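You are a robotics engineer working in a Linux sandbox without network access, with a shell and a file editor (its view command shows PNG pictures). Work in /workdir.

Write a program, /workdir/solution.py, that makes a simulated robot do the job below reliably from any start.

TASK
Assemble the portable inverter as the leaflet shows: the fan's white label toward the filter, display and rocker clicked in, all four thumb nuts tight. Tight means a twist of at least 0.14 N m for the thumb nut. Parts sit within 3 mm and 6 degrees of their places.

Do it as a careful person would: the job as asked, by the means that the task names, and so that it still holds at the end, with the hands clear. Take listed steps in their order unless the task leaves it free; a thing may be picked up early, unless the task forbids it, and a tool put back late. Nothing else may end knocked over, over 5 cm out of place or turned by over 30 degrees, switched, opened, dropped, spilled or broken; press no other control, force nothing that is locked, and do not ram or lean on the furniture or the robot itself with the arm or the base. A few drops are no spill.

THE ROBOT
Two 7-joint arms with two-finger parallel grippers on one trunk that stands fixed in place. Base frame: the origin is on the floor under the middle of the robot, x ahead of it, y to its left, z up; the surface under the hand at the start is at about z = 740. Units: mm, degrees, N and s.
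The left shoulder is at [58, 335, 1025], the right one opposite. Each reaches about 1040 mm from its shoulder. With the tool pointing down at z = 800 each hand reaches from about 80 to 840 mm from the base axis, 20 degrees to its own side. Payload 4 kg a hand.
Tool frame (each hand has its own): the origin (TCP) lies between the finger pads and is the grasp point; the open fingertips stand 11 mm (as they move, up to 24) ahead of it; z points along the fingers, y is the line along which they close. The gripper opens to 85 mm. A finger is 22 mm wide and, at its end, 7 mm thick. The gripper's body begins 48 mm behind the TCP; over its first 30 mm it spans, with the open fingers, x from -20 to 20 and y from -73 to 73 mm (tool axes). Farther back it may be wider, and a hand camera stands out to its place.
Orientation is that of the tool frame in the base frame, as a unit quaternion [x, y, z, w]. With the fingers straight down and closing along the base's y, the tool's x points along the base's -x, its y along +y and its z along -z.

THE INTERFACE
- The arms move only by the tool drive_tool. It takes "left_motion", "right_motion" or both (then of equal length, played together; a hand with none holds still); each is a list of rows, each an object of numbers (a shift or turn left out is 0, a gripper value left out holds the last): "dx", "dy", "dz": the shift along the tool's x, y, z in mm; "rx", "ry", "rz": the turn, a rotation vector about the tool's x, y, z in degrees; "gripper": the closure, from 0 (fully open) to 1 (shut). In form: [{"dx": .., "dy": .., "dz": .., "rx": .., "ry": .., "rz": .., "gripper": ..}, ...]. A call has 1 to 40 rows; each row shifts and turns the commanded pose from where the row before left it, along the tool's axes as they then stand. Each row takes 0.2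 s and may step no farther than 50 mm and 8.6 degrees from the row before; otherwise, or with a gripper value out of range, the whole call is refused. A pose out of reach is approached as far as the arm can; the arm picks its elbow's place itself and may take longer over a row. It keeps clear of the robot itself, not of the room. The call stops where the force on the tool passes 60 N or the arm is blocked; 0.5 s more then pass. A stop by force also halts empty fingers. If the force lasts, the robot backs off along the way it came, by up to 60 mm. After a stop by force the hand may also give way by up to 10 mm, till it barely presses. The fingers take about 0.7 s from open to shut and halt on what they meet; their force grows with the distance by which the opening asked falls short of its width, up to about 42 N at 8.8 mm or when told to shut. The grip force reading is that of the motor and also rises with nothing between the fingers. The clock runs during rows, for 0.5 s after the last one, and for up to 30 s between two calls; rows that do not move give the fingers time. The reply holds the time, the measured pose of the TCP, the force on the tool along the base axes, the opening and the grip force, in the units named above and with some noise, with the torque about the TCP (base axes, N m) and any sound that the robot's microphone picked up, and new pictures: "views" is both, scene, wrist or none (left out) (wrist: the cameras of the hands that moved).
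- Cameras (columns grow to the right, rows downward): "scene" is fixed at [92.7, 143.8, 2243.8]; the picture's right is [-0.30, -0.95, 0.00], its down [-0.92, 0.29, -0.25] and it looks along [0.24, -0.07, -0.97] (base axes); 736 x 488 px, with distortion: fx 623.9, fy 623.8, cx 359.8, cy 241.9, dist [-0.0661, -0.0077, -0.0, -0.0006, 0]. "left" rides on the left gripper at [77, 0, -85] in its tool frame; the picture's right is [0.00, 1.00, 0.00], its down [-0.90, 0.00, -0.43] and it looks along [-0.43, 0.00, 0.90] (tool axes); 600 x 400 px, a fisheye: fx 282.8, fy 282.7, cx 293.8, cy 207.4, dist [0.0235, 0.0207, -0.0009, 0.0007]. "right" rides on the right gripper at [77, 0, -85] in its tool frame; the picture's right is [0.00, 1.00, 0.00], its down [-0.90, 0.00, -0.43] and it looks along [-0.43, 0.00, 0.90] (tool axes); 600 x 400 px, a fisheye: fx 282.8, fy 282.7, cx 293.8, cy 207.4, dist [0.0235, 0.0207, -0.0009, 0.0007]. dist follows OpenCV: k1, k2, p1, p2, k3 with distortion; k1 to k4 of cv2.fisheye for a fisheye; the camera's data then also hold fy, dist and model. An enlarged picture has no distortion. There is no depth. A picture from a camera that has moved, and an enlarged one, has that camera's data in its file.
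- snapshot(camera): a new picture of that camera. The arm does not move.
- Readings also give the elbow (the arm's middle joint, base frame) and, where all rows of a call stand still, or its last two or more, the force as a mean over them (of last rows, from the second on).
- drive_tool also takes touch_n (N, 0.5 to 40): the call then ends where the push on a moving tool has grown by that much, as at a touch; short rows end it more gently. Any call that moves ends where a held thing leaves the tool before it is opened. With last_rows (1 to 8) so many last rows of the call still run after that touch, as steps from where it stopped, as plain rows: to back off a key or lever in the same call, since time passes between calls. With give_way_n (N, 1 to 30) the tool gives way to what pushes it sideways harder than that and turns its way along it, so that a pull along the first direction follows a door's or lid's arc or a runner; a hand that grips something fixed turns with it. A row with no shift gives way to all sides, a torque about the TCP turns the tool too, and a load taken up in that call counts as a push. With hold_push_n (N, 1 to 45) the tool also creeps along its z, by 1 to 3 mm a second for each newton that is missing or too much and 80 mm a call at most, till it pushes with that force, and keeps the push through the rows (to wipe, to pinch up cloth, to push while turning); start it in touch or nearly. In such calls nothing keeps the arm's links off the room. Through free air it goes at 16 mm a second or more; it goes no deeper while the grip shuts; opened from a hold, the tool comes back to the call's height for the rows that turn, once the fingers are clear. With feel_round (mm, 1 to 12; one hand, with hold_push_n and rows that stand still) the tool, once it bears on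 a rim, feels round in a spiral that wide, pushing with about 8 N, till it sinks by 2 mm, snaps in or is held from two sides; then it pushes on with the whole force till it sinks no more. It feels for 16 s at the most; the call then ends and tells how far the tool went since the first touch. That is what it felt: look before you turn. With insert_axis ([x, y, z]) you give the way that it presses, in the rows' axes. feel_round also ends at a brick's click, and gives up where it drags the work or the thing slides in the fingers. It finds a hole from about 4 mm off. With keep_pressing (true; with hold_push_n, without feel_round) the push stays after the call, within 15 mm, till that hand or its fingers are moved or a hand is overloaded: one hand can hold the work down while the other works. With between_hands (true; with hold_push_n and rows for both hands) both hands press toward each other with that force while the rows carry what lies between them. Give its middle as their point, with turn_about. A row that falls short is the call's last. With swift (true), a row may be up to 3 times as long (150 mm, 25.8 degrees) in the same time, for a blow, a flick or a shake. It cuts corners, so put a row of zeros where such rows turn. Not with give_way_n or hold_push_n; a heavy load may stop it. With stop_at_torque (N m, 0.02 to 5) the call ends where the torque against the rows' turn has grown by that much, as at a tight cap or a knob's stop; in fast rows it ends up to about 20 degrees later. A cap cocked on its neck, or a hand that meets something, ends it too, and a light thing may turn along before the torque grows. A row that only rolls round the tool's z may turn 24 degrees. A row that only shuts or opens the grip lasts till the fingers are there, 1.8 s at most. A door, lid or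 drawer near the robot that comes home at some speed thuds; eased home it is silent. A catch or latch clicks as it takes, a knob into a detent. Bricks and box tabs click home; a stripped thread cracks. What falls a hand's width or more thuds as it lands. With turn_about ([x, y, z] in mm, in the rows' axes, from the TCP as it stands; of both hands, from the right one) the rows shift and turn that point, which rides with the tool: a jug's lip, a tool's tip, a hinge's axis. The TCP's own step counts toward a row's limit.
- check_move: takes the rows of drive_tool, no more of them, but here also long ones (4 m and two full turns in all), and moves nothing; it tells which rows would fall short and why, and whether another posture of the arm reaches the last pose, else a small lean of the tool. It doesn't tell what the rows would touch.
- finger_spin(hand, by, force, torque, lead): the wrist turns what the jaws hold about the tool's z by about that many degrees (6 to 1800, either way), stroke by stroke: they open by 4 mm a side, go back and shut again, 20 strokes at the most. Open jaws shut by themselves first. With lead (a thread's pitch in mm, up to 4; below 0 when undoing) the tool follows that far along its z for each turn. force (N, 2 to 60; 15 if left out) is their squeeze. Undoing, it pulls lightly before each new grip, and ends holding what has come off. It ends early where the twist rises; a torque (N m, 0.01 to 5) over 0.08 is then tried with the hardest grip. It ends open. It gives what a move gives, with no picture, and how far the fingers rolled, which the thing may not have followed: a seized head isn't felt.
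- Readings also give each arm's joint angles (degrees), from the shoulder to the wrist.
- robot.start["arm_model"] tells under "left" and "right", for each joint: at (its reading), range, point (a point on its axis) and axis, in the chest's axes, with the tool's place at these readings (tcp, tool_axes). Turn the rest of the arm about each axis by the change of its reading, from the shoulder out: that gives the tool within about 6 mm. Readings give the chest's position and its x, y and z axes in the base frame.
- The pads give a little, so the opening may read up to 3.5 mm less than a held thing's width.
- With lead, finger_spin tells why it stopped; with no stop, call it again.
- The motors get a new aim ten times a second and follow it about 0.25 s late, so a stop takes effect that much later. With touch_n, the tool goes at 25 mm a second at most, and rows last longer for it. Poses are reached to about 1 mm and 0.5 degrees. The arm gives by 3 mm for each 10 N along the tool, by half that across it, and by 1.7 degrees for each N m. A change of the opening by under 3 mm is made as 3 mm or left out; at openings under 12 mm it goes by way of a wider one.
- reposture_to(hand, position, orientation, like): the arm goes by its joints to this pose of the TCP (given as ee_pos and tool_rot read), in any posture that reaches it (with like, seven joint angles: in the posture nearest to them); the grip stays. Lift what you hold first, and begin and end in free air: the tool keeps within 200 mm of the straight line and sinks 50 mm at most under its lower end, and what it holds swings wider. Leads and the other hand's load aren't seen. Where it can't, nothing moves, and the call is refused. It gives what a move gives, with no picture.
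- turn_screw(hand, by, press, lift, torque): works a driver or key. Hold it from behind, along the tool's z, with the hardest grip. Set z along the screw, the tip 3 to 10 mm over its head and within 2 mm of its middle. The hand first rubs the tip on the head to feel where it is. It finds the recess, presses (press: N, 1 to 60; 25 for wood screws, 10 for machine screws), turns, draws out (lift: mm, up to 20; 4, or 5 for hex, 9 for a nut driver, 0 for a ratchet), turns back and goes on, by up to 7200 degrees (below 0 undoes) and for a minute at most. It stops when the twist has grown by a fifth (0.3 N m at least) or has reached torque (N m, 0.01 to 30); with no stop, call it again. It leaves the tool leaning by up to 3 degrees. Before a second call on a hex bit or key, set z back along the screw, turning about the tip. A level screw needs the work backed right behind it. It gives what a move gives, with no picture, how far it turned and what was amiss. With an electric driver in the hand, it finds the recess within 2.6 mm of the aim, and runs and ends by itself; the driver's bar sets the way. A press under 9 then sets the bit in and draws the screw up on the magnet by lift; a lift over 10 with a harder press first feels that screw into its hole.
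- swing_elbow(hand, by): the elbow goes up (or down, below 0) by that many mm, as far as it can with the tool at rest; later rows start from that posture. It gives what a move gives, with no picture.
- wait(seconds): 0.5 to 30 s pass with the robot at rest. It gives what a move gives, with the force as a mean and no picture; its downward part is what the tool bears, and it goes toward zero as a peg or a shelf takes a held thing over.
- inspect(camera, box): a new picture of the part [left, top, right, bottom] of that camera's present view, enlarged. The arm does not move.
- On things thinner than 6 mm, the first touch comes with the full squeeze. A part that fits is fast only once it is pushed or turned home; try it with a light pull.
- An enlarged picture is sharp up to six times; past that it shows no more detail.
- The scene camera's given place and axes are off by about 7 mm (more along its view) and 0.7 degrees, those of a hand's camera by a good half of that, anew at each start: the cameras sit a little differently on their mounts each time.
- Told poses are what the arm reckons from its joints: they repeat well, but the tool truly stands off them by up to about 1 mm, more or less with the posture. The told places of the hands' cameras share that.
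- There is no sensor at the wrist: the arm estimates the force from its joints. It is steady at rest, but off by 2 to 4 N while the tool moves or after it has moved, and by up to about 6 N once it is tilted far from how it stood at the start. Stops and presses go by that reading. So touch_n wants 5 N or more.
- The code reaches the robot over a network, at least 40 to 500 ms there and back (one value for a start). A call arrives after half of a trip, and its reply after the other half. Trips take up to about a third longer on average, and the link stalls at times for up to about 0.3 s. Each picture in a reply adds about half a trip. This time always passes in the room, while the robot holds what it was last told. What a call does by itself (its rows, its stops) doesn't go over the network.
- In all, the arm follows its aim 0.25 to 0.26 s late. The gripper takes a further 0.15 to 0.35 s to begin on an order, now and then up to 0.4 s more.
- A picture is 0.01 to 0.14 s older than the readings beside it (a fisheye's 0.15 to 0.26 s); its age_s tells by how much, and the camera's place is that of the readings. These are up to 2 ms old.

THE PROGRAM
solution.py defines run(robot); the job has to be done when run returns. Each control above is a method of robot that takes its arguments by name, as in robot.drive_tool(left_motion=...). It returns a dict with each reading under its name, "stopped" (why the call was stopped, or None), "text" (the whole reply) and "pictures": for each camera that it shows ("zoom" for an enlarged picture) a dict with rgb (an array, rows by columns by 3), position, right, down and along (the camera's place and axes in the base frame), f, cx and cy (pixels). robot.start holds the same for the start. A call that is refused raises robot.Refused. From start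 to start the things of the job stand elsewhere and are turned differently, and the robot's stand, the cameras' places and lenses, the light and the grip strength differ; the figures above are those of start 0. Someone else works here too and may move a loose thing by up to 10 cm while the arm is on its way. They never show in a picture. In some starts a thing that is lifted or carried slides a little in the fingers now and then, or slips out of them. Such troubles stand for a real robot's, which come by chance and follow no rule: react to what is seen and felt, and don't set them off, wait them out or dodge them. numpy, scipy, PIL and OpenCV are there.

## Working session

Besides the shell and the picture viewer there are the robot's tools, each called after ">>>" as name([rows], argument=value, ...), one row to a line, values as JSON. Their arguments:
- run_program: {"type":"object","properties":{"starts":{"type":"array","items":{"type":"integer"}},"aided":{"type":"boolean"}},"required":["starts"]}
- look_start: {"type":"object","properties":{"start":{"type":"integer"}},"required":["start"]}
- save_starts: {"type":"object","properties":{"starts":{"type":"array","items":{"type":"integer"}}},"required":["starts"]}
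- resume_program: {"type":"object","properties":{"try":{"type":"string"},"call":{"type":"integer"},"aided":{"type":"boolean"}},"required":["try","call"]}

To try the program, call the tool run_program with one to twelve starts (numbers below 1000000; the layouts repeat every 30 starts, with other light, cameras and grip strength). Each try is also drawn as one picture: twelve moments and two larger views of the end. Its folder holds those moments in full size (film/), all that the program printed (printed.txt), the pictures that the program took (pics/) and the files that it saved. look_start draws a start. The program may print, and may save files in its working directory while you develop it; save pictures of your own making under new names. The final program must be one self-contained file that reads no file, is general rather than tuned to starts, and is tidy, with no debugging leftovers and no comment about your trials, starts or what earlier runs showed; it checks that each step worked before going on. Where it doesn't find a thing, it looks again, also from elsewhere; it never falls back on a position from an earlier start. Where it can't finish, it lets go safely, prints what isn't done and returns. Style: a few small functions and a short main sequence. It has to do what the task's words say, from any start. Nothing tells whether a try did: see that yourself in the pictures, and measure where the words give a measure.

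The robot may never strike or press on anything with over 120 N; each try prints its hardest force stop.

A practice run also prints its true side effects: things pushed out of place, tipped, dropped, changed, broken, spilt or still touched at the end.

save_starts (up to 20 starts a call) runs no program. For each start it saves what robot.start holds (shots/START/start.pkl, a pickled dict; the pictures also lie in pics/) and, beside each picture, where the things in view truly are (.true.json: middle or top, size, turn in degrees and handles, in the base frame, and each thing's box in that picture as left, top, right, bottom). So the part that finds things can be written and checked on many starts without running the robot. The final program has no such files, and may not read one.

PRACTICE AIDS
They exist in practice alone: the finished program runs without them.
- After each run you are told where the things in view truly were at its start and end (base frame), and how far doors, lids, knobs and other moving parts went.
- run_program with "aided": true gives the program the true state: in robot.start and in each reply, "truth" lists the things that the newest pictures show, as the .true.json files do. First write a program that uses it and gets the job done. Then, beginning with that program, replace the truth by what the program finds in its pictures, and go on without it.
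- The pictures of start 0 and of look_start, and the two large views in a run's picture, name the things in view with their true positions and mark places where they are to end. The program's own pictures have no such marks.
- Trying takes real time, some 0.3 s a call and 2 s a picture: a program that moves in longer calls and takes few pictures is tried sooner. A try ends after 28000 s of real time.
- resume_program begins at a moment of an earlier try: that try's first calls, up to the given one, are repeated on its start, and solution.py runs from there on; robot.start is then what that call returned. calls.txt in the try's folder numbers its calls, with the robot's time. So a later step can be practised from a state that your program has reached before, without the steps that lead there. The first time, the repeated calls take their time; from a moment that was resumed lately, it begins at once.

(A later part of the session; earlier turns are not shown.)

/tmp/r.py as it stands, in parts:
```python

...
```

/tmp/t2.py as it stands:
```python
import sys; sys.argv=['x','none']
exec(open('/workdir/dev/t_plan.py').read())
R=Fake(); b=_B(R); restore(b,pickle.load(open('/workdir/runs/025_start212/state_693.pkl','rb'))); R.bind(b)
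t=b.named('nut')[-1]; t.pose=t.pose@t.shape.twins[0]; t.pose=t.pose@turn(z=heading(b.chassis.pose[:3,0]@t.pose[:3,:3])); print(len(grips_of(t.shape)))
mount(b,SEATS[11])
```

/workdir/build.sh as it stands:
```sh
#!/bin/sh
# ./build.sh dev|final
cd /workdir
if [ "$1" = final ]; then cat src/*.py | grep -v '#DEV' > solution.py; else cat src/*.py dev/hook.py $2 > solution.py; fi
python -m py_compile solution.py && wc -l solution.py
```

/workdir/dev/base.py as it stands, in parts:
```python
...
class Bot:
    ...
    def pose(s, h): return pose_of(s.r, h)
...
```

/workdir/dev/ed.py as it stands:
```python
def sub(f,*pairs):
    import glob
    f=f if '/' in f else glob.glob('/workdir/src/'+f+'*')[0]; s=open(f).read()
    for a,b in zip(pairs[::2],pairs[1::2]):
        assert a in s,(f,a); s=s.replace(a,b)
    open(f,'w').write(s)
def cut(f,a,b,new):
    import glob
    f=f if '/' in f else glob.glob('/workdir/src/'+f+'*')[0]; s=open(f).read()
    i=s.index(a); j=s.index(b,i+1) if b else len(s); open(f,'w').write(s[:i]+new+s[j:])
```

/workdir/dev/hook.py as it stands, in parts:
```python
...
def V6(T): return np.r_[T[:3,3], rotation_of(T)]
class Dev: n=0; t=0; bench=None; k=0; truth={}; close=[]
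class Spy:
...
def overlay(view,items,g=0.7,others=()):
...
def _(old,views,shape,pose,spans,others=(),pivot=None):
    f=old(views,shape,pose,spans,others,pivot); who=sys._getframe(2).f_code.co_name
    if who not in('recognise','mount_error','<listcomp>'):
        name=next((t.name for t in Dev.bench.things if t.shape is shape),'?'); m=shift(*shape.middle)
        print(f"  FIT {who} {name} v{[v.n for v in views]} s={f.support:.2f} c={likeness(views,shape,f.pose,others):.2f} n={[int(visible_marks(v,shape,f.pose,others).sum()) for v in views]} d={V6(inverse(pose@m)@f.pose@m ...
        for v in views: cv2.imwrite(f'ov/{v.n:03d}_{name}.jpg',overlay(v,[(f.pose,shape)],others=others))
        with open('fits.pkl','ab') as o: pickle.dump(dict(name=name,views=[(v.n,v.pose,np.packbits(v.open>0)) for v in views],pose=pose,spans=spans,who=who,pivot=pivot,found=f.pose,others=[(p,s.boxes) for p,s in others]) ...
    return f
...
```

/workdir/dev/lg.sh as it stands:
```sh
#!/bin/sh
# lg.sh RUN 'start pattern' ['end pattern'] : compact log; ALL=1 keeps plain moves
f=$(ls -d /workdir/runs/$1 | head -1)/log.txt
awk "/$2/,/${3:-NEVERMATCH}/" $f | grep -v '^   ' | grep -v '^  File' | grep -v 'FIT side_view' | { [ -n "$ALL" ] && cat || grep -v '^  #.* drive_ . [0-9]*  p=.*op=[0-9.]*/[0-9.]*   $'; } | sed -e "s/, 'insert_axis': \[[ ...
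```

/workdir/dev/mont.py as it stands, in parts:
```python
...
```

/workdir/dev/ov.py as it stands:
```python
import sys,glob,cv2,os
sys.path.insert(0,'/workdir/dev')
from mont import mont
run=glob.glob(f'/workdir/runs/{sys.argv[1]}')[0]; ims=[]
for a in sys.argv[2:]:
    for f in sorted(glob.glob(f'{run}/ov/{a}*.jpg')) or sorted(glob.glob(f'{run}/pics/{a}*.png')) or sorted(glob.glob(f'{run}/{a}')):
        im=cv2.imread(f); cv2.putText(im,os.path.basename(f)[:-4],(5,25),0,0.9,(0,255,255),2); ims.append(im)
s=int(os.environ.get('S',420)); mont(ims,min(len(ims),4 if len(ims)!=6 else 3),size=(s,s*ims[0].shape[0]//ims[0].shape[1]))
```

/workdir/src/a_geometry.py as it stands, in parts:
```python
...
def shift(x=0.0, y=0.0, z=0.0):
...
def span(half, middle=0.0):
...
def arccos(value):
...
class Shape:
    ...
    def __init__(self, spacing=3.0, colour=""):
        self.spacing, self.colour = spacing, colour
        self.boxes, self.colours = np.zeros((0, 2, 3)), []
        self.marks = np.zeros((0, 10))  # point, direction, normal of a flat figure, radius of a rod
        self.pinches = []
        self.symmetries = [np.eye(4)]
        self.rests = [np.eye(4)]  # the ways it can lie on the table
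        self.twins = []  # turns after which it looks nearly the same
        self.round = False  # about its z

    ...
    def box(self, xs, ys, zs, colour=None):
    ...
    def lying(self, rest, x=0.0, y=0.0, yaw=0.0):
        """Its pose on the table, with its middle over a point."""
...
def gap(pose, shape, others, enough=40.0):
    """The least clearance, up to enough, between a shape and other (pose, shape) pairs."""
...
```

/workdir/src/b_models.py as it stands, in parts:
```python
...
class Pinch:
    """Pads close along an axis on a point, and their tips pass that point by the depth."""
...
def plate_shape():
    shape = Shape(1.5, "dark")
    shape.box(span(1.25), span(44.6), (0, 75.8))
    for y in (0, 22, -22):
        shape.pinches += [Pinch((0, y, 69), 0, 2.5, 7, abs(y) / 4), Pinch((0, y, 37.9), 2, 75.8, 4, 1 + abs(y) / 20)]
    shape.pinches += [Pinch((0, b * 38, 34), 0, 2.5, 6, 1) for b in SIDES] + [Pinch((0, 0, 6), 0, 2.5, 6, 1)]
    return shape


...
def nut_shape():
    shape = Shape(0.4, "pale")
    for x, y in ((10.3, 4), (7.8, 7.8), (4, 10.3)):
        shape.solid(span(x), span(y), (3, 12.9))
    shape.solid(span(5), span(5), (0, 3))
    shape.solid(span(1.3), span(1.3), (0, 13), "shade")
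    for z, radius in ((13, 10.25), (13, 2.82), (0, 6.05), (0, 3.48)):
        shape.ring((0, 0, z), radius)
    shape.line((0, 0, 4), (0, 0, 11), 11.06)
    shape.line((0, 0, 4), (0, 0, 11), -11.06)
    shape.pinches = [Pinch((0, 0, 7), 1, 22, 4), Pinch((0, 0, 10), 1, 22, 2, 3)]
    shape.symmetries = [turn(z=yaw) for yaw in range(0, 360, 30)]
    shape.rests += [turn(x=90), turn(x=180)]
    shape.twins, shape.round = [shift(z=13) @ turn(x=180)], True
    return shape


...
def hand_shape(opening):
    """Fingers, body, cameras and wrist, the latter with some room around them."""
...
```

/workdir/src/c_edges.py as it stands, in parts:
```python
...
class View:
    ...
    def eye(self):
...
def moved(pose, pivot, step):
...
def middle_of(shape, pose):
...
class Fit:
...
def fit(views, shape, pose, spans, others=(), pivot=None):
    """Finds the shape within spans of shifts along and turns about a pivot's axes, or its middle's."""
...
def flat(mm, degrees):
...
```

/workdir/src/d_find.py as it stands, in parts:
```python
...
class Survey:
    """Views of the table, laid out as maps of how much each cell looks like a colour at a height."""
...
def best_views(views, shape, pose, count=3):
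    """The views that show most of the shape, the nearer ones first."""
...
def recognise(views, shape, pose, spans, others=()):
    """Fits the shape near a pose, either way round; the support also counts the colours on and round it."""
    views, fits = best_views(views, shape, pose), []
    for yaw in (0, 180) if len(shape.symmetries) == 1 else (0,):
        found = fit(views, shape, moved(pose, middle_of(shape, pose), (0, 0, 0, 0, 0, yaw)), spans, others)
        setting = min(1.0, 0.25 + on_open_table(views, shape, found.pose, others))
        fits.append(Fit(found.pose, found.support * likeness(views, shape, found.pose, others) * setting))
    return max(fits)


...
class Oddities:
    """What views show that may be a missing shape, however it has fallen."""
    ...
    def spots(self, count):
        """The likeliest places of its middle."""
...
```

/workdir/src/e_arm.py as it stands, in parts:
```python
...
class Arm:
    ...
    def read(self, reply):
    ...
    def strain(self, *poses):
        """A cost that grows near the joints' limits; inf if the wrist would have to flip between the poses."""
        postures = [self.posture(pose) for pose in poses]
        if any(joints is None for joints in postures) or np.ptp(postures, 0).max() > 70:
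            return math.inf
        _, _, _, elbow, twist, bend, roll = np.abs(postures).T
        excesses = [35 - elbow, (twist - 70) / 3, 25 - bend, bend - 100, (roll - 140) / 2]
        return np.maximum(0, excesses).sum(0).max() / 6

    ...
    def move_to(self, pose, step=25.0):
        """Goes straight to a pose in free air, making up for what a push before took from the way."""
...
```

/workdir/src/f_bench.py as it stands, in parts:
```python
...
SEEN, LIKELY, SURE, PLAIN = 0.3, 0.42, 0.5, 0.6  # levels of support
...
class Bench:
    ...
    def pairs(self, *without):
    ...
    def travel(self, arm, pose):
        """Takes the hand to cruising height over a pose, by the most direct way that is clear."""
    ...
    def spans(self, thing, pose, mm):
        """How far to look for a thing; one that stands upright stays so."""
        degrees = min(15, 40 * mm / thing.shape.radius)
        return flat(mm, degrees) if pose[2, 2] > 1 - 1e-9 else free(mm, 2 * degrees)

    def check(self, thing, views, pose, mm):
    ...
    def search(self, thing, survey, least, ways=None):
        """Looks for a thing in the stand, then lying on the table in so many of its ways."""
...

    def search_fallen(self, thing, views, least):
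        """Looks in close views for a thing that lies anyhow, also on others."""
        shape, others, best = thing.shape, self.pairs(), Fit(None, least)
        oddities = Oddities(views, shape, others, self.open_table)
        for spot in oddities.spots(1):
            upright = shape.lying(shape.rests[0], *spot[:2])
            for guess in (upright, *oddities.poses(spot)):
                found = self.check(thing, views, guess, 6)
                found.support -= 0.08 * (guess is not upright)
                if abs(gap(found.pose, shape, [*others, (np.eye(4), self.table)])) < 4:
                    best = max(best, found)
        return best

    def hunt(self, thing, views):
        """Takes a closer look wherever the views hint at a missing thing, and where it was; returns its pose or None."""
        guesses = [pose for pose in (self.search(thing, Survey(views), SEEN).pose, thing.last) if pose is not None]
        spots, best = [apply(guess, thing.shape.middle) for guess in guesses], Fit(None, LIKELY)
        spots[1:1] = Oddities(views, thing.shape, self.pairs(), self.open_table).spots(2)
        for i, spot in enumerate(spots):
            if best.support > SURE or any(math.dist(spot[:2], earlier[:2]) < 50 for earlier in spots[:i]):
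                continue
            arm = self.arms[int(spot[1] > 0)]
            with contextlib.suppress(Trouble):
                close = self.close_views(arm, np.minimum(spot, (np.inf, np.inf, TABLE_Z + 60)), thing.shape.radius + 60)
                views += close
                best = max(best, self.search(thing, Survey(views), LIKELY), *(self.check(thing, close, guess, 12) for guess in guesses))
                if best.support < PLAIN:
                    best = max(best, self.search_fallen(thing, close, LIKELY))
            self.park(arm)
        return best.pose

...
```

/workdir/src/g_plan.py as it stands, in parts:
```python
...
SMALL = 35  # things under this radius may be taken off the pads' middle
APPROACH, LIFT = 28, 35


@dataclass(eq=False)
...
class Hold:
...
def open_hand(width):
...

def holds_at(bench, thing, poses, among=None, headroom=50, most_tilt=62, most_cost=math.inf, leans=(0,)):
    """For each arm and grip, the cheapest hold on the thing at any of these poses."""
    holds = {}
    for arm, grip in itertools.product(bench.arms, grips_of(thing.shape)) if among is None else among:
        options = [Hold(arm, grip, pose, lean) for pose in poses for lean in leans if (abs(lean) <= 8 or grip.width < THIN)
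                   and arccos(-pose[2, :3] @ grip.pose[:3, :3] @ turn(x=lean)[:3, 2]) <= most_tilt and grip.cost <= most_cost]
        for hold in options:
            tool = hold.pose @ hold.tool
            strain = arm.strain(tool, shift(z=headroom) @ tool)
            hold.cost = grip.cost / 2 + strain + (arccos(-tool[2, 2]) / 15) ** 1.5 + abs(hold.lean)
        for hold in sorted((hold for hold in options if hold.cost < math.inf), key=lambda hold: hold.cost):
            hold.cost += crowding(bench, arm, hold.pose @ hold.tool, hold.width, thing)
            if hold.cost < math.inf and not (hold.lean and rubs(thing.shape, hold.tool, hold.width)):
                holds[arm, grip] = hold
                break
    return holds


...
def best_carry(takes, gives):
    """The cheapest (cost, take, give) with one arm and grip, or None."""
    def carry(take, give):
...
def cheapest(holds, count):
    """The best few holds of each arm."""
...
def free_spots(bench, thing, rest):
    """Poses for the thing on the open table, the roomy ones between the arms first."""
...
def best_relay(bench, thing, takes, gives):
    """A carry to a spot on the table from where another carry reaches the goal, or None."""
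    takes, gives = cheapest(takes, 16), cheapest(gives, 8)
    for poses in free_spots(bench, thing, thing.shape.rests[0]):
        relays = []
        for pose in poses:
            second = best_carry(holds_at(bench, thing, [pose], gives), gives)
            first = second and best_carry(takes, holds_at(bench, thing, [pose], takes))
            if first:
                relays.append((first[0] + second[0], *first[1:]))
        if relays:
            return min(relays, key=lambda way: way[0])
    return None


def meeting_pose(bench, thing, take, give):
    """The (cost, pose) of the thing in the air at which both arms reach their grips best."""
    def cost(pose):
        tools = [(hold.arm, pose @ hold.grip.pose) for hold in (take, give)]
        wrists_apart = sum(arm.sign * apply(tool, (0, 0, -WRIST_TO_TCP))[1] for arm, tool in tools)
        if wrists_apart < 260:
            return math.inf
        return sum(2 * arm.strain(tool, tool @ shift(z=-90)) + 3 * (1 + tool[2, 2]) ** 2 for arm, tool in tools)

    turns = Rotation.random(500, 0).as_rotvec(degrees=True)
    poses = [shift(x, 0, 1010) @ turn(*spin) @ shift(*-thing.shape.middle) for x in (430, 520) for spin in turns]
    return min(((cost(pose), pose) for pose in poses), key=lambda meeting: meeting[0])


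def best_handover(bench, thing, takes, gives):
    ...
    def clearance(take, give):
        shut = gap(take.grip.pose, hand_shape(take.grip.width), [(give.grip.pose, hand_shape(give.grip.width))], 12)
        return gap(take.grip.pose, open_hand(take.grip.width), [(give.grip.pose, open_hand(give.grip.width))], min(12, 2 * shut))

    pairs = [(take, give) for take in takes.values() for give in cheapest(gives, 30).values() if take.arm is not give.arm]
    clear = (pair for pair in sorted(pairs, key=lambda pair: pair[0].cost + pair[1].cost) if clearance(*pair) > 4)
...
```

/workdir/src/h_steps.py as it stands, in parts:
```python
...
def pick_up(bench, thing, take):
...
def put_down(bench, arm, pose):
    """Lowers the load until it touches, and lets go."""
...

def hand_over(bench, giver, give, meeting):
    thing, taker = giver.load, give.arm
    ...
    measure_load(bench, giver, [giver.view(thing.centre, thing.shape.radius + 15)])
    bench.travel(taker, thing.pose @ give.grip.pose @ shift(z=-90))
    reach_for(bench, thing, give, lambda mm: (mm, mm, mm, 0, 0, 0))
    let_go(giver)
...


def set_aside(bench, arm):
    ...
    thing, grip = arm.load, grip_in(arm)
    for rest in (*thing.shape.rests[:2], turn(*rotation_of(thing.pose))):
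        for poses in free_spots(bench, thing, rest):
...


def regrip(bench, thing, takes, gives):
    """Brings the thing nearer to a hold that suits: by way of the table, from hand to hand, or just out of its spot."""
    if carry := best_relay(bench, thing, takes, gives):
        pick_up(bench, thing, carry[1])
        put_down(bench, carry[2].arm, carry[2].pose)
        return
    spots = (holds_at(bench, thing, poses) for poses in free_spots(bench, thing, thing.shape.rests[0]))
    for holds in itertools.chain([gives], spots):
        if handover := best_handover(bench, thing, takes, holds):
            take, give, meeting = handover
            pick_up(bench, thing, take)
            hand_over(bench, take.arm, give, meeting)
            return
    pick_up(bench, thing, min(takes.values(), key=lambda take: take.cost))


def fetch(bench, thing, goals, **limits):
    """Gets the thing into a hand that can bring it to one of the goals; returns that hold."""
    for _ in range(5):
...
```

```bash
cd /workdir && ALL=1 W=250 dev/lg.sh 026_start212 '#153 ' 'END' | grep -v FIT;  S=400 python dev/ov.py 026_start212 150 158 166
```

```text
 #153 t=1342.1 drive_ r 1 p=[393.8, -11.3, 767.5] F=[0.4, 1.1, -0.3] op=21.9/41.9 
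 #154 t=1343.8 drive_ r 5 p=[393.5, -11.4, 802.4] F=[1.1, 0.7, -1.9] op=21.9/41.8 
 #155 t=1345.4 drive_ r 5 p=[393.9, -11.4, 909.2] F=[-1.3, -0.1, -1.6] op=21.9/41.4 
 #156 t=1355.2 repost r p=[440.8, -22.4, 1014.3] F=[-0.9, 1.5, -1.7] op=21.6/41.1 [ 0 43 0 110 -79 88 -104] 
 #159 t=1359.2 repost l p=[336.5, 133.5, 1017.0] F=[-0.2, -3.4, -1.8] op=84.8/0.0 [-14 25 0 123 -56 83 -84] 
 #160 t=1360.8 repost l p=[358.1, 107.7, 1016.4] F=[-1.3, -3.4, -1.6] op=84.8/0.0 [-15 41 0 129 -70 90 -75] 
Trouble: it found no way there; nothing moved
WHERE persist > mount > fetch > regrip > hand_over > travel > swing_to > swing_to > swing_to > call > call > call > _answer
 #161 t=1363.9 repost l p=[379.6, 230.5, 1090.8] F=[0.0, -2.2, -2.5] op=84.8/0.0 [ -6 -6 0 111 -28 68 -101] 
 #162 t=1367.9 repost r p=[379.0, -355.7, 1087.1] F=[-0.3, 0.3, -0.6] op=21.6/40.5 [-26 -1 5 106 -28 79 -79] 
== STEP 11 nut call=162 t=1367.9 real=522 cpu=138
 #163 t=1372.5 repost r p=[411.4, -215.9, 991.8] F=[-1.1, -1.9, 0.2] op=21.6/40.6 [ 17 18 0 96 -1 76 -13] 
 #164 t=1376.5 repost r p=[399.1, 2.2, 915.3] F=[0.2, -0.6, -2.3] op=21.6/40.4 [59 38 -2 85 27 73 52] 
 #167 t=1380.3 drive_ r 8 p=[399.6, 2.1, 800.5] F=[-0.1, -0.3, -0.7] op=12.4/0.1 STOP stopped in row 8 (right hand): the held thing left the tool
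 #168 t=1382.7 drive_ r 9 T8.0 p=[399.7, 2.5, 776.1] F=[2.2, -0.5, 2.1] op=12.4/0.0 
Trouble: the nut did not get to the table
WHERE persist > mount > fetch > set_aside > put_down
 #169 t=1384.5 drive_ r 6 p=[399.4, 1.3, 907.1] F=[-1.5, 0.8, -1.3] op=12.4/0.0 
 #170 t=1391.8 repost r p=[378.3, -355.4, 1087.1] F=[-2.5, 0.2, -0.3] op=12.4/0.1 [-18 -1 13 107 -28 78 -79] 
 #171 t=1393.6 drive_ r 1 p=[378.4, -355.3, 1087.1] F=[-2.5, 0.1, -0.3] op=85.2/0.0 
== END call=171 t=1393.6 real=551 cpu=139
```

View /tmp/a.png

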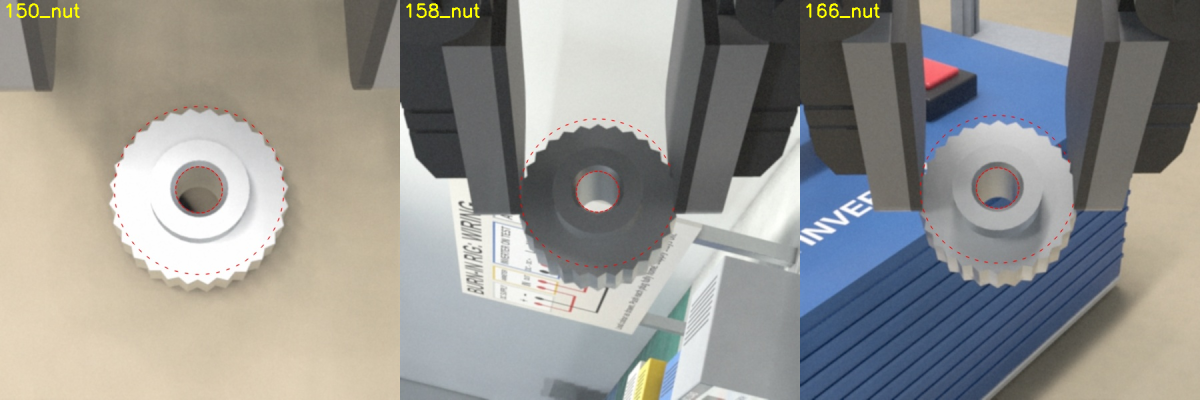

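```bash
cd /workdir && export OMP_NUM_THREADS=1 OPENBLAS_NUM_THREADS=1; python - <<'E'
exec(open('dev/ed.py').read())
sub('b','[Pinch((0, 0, 7), 1, 22, 4), Pinch((0, 0, 10), 1, 22, 2, 3)]','[Pinch((0, 0, 7), 1, 22, 4)]',
'''    shape.box(span(1.25), span(44.6), (0, 75.8))
''','''    shape.box(span(1.25), span(44.6), (0, 75.8))
    shape.rocks = True
''')
sub('a','''        self.twins = []''','''        self.rocks = False  # whether it tends to lie askew
        self.twins = []''')
sub('f','''one that stands upright stays so."""
        degrees = min(15, 40 * mm / thing.shape.radius)
        return flat(mm, degrees) if pose[2, 2] > 1 - 1e-9 else''','''one that stands or lies square stays so."""
        degrees = min(15, 40 * mm / thing.shape.radius)
        square = pose[2, 2] if thing.shape.rocks else np.abs(pose[2, :3]).max()
        return flat(mm, degrees) if square > 1 - 1e-9 else''',
'''                best = max(best, self.search(thing, Survey(views), LIKELY), *(self.check(thing, close, guess, 12) for guess in guesses))
                if best.support < PLAIN:
                    best = max(best, self.search_fallen(thing, close, LIKELY))
''','''                best = max(best, self.search(thing, Survey(views), LIKELY))
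                if best.support < PLAIN:
                    best = max(best, self.search_fallen(thing, close, guesses))
''')
cut('f','    def search_fallen','    def hunt','''    def search_fallen(self, thing, views, guesses):
        """Looks in close views for a thing that lies anyhow, also on others."""
        shape, others = thing.shape, self.pairs()
        fits = [self.check(thing, views, guess, 12) for guess in guesses]
        oddities = Oddities(views, shape, others, self.open_table)
        for spot in oddities.spots(1):
            fits.append(self.check(thing, views, shape.lying(shape.rests[0], *spot[:2]), 6))
            askew = (self.check(thing, views, guess, 6) for guess in oddities.poses(spot))
            fits += [Fit(found.pose, found.support - 0.08) for found in askew]
        resting = (found for found in fits if -8 < gap(found.pose, shape, [*others, (np.eye(4), self.table)]) < 4)
        return max(resting, default=Fit(None, 0.0))

''')
sub('d','''    views, fits = best_views(views, shape, pose), []
    for yaw in (0, 180) if len(shape.symmetries) == 1 else (0,):
        found = fit(views, shape, moved(pose, middle_of(shape, pose), (0, 0, 0, 0, 0, yaw)), spans, others)
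''','''    views, fits = best_views(views, shape, pose), []
    about = [moved(pose, middle_of(shape, pose), (0, 0, 0, 0, 0, 180))] * (len(shape.symmetries) == 1)
    for guess in (pose, *([pose @ twin for twin in shape.twins] or about)):
        found = fit(views, shape, guess, spans, others)
''')
sub('e','excesses = [35 - elbow,','excesses = [35 - elbow, elbow - 115,')
sub('h','''    bench.travel(taker, thing.pose @ give.grip.pose @ shift(z=-90))
''','''    bench.travel(taker, thing.pose @ give.grip.pose @ shift(z=-130))
    taker.move_to(thing.pose @ give.grip.pose @ shift(z=-90), 15)
''','''            hand_over(bench, take.arm, give, meeting)
            return
    pick_up(bench, thing, min(takes.values(), key=lambda take: take.cost))
''','''            hand_over(bench, take.arm, give, meeting)
            return
    if carry := best_tipping(bench, thing, takes):
        relocate(bench, thing, *carry[1:])
    else:
        pick_up(bench, thing, min(takes.values(), key=lambda take: take.cost))
''','''        pick_up(bench, thing, carry[1])
        put_down(bench, carry[2].arm, carry[2].pose)
''','''        relocate(bench, thing, *carry[1:])
''','''def hand_over(''','''def relocate(bench, thing, take, give):
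    pick_up(bench, thing, take)
    put_down(bench, give.arm, give.pose)


def hand_over(''','(*thing.shape.rests[:2], turn','(*thing.shape.rests, turn','from hand to hand, or just out of its spot.','from hand to hand, or at least out of its spot.')
sub('g','''        shut = gap(take.grip.pose, hand_shape(take.grip.width), [(give.grip.pose, hand_shape(give.grip.width))], 12)
        return gap(take.grip.pose, open_hand(take.grip.width), [(give.grip.pose, open_hand(give.grip.width))], min(12, 2 * shut))
''','''        return min(gap(take.grip.pose, hand(take.grip.width), [(give.grip.pose, hand(give.grip.width))], 12)
                   for hand in (open_hand, hand_shape))
''','cheapest(gives, 30)','cheapest(gives, 12)','''def meeting_pose(''','''def best_tipping(bench, thing, takes):
    """A carry that leaves the thing on the table a quarter turn nearer to upright, or None."""
    for rest in (rest for rest in thing.shape.rests if rest[2, 2] > thing.pose[2, 2] + 0.5):
        for poses in free_spots(bench, thing, rest):
            if carry := best_carry(takes, holds_at(bench, thing, poses, takes)):
                return carry
    return None


def meeting_pose(''','''    takes, gives = cheapest(takes, 16), cheapest(gives, 8)
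    for poses in free_spots(bench, thing, thing.shape.rests[0]):
''','''    rest, gives = thing.shape.rests[0], cheapest(gives, 8)
    takes = cheapest({key: take for key, take in takes.items() if arccos(-rest[2] @ take.grip.pose[:, 2]) <= MOST_TILT}, 16)
    for poses in free_spots(bench, thing, rest):
''','most_tilt=62,','most_tilt=MOST_TILT,','APPROACH, LIFT = 28, 35\n','APPROACH, LIFT = 28, 35\nMOST_TILT = 62\n')
sub('h','''    spots = (holds_at(bench, thing, poses) for poses in free_spots(bench, thing, thing.shape.rests[0]))
    for holds in itertools.chain([gives], spots):
''','''    spots = (holds_at(bench, thing, poses) for poses in free_spots(bench, thing, thing.shape.rests[0]))
    for holds in itertools.chain([gives], itertools.islice(spots, 2)):
''')
sub('/workdir/dev/hook.py',"cv2.imwrite(f'ov/{v.n:03d}_{name}.jpg',overlay(v,[(f.pose,shape)],others=others))","\n            if f.support>Dev.drawn.get((v.n,name),-1): Dev.drawn[v.n,name]=f.support; cv2.imwrite(f'ov/{v.n:03d}_{name}.jpg',overlay(v,[(f.pose,shape)],others=others))","close=[]","close=[]; drawn={}")
E
./build.sh dev /tmp/r.py; python /tmp/t2.py
```

```text
2116 solution.py
624
  nut [r w22 t15 e34 > t15 e87 j32] [r w22 t0 e101 > t0 e101 j-74] [r w22 t0 e101 > t0 e101 j-74] [r w22 t0 e101 > t0 e101 j-74] [r w22 t0 e101Traceback (most recent call last):
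  File "/tmp/t2.py", line 5, in <module>
    mount(b,SEATS[11])
    ~~~~~^^^^^^^^^^^^^
  File "<string>", line 48, in mount
  File "/workdir/solution.py", line 1959, in mount
    give = fetch(bench, thing, seat.goals(chassis, thing.shape), **seat.limits)
  File "/workdir/solution.py", line 1718, in fetch
    raise Trouble(f"the {thing.name} can't be taken the right way round")
Trouble: the nut can't be taken the right way round
```

```bash
cd /workdir && ls && wc -l src/* && cat build.sh && cat /tmp/t2.py && cat /tmp/r.py
```

```text
__pycache__
build.sh
dev
pics
runs
shots
solution.py
src
start0
  172 src/a_geometry.py
  261 src/b_models.py
  233 src/c_edges.py
  229 src/d_find.py
  163 src/e_arm.py
  311 src/f_bench.py
  190 src/g_plan.py
  161 src/h_steps.py
  282 src/i_job.py
 2002 total
#!/bin/sh
# ./build.sh dev|final
cd /workdir
if [ "$1" = final ]; then cat src/*.py | grep -v '#DEV' > solution.py; else cat src/*.py dev/hook.py $2 > solution.py; fi
python -m py_compile solution.py && wc -l solution.py
import sys; sys.argv=['x','none']
exec(open('/workdir/dev/t_plan.py').read())
R=Fake(); b=_B(R); restore(b,pickle.load(open('/workdir/runs/025_start212/state_693.pkl','rb'))); R.bind(b)
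t=b.named('nut')[-1]; t.pose=t.pose@t.shape.twins[0]; t.pose=t.pose@turn(z=heading(b.chassis.pose[:3,0]@t.pose[:3,:3])); print(len(grips_of(t.shape)))
mount(b,SEATS[11])

# nuts are only started
def screw_down(arm,h):
    arm.load=None; arm.call("finger_spin", hand=arm.side, by=170, lead=0.8, torque=TWIST)
@wrap(None,'seat_error')
def _(old,b,arm,thing,place):
    e=old(b,arm,thing,place); return (e[0],e[1]-5*(thing.name=='nut'))
exec(open('/workdir/dev/resume.py').read())
@main
def _(robot):
    b,k=resumed(robot,'/workdir/runs/025_start212/state_623.pkl')
    persist(b,lambda:mount(b,SEATS[k]),tries=4)
    # unscrew test: tighten a little, then take it off again
    t=Thing('nut',b.named('nut')[0].shape,shift(z=4.3)@b.chassis.pose@SEATS[k].pose); b.things.append(t)
    s=b.chassis.shape; n=len(t.shape.boxes); s.boxes=s.boxes[:-n]; s.colours=s.colours[:-n]
    b.park(b.arms[0]); b.park(b.arms[1])
    persist(b,lambda:mount(b,SEATS[k]),tries=1)
```

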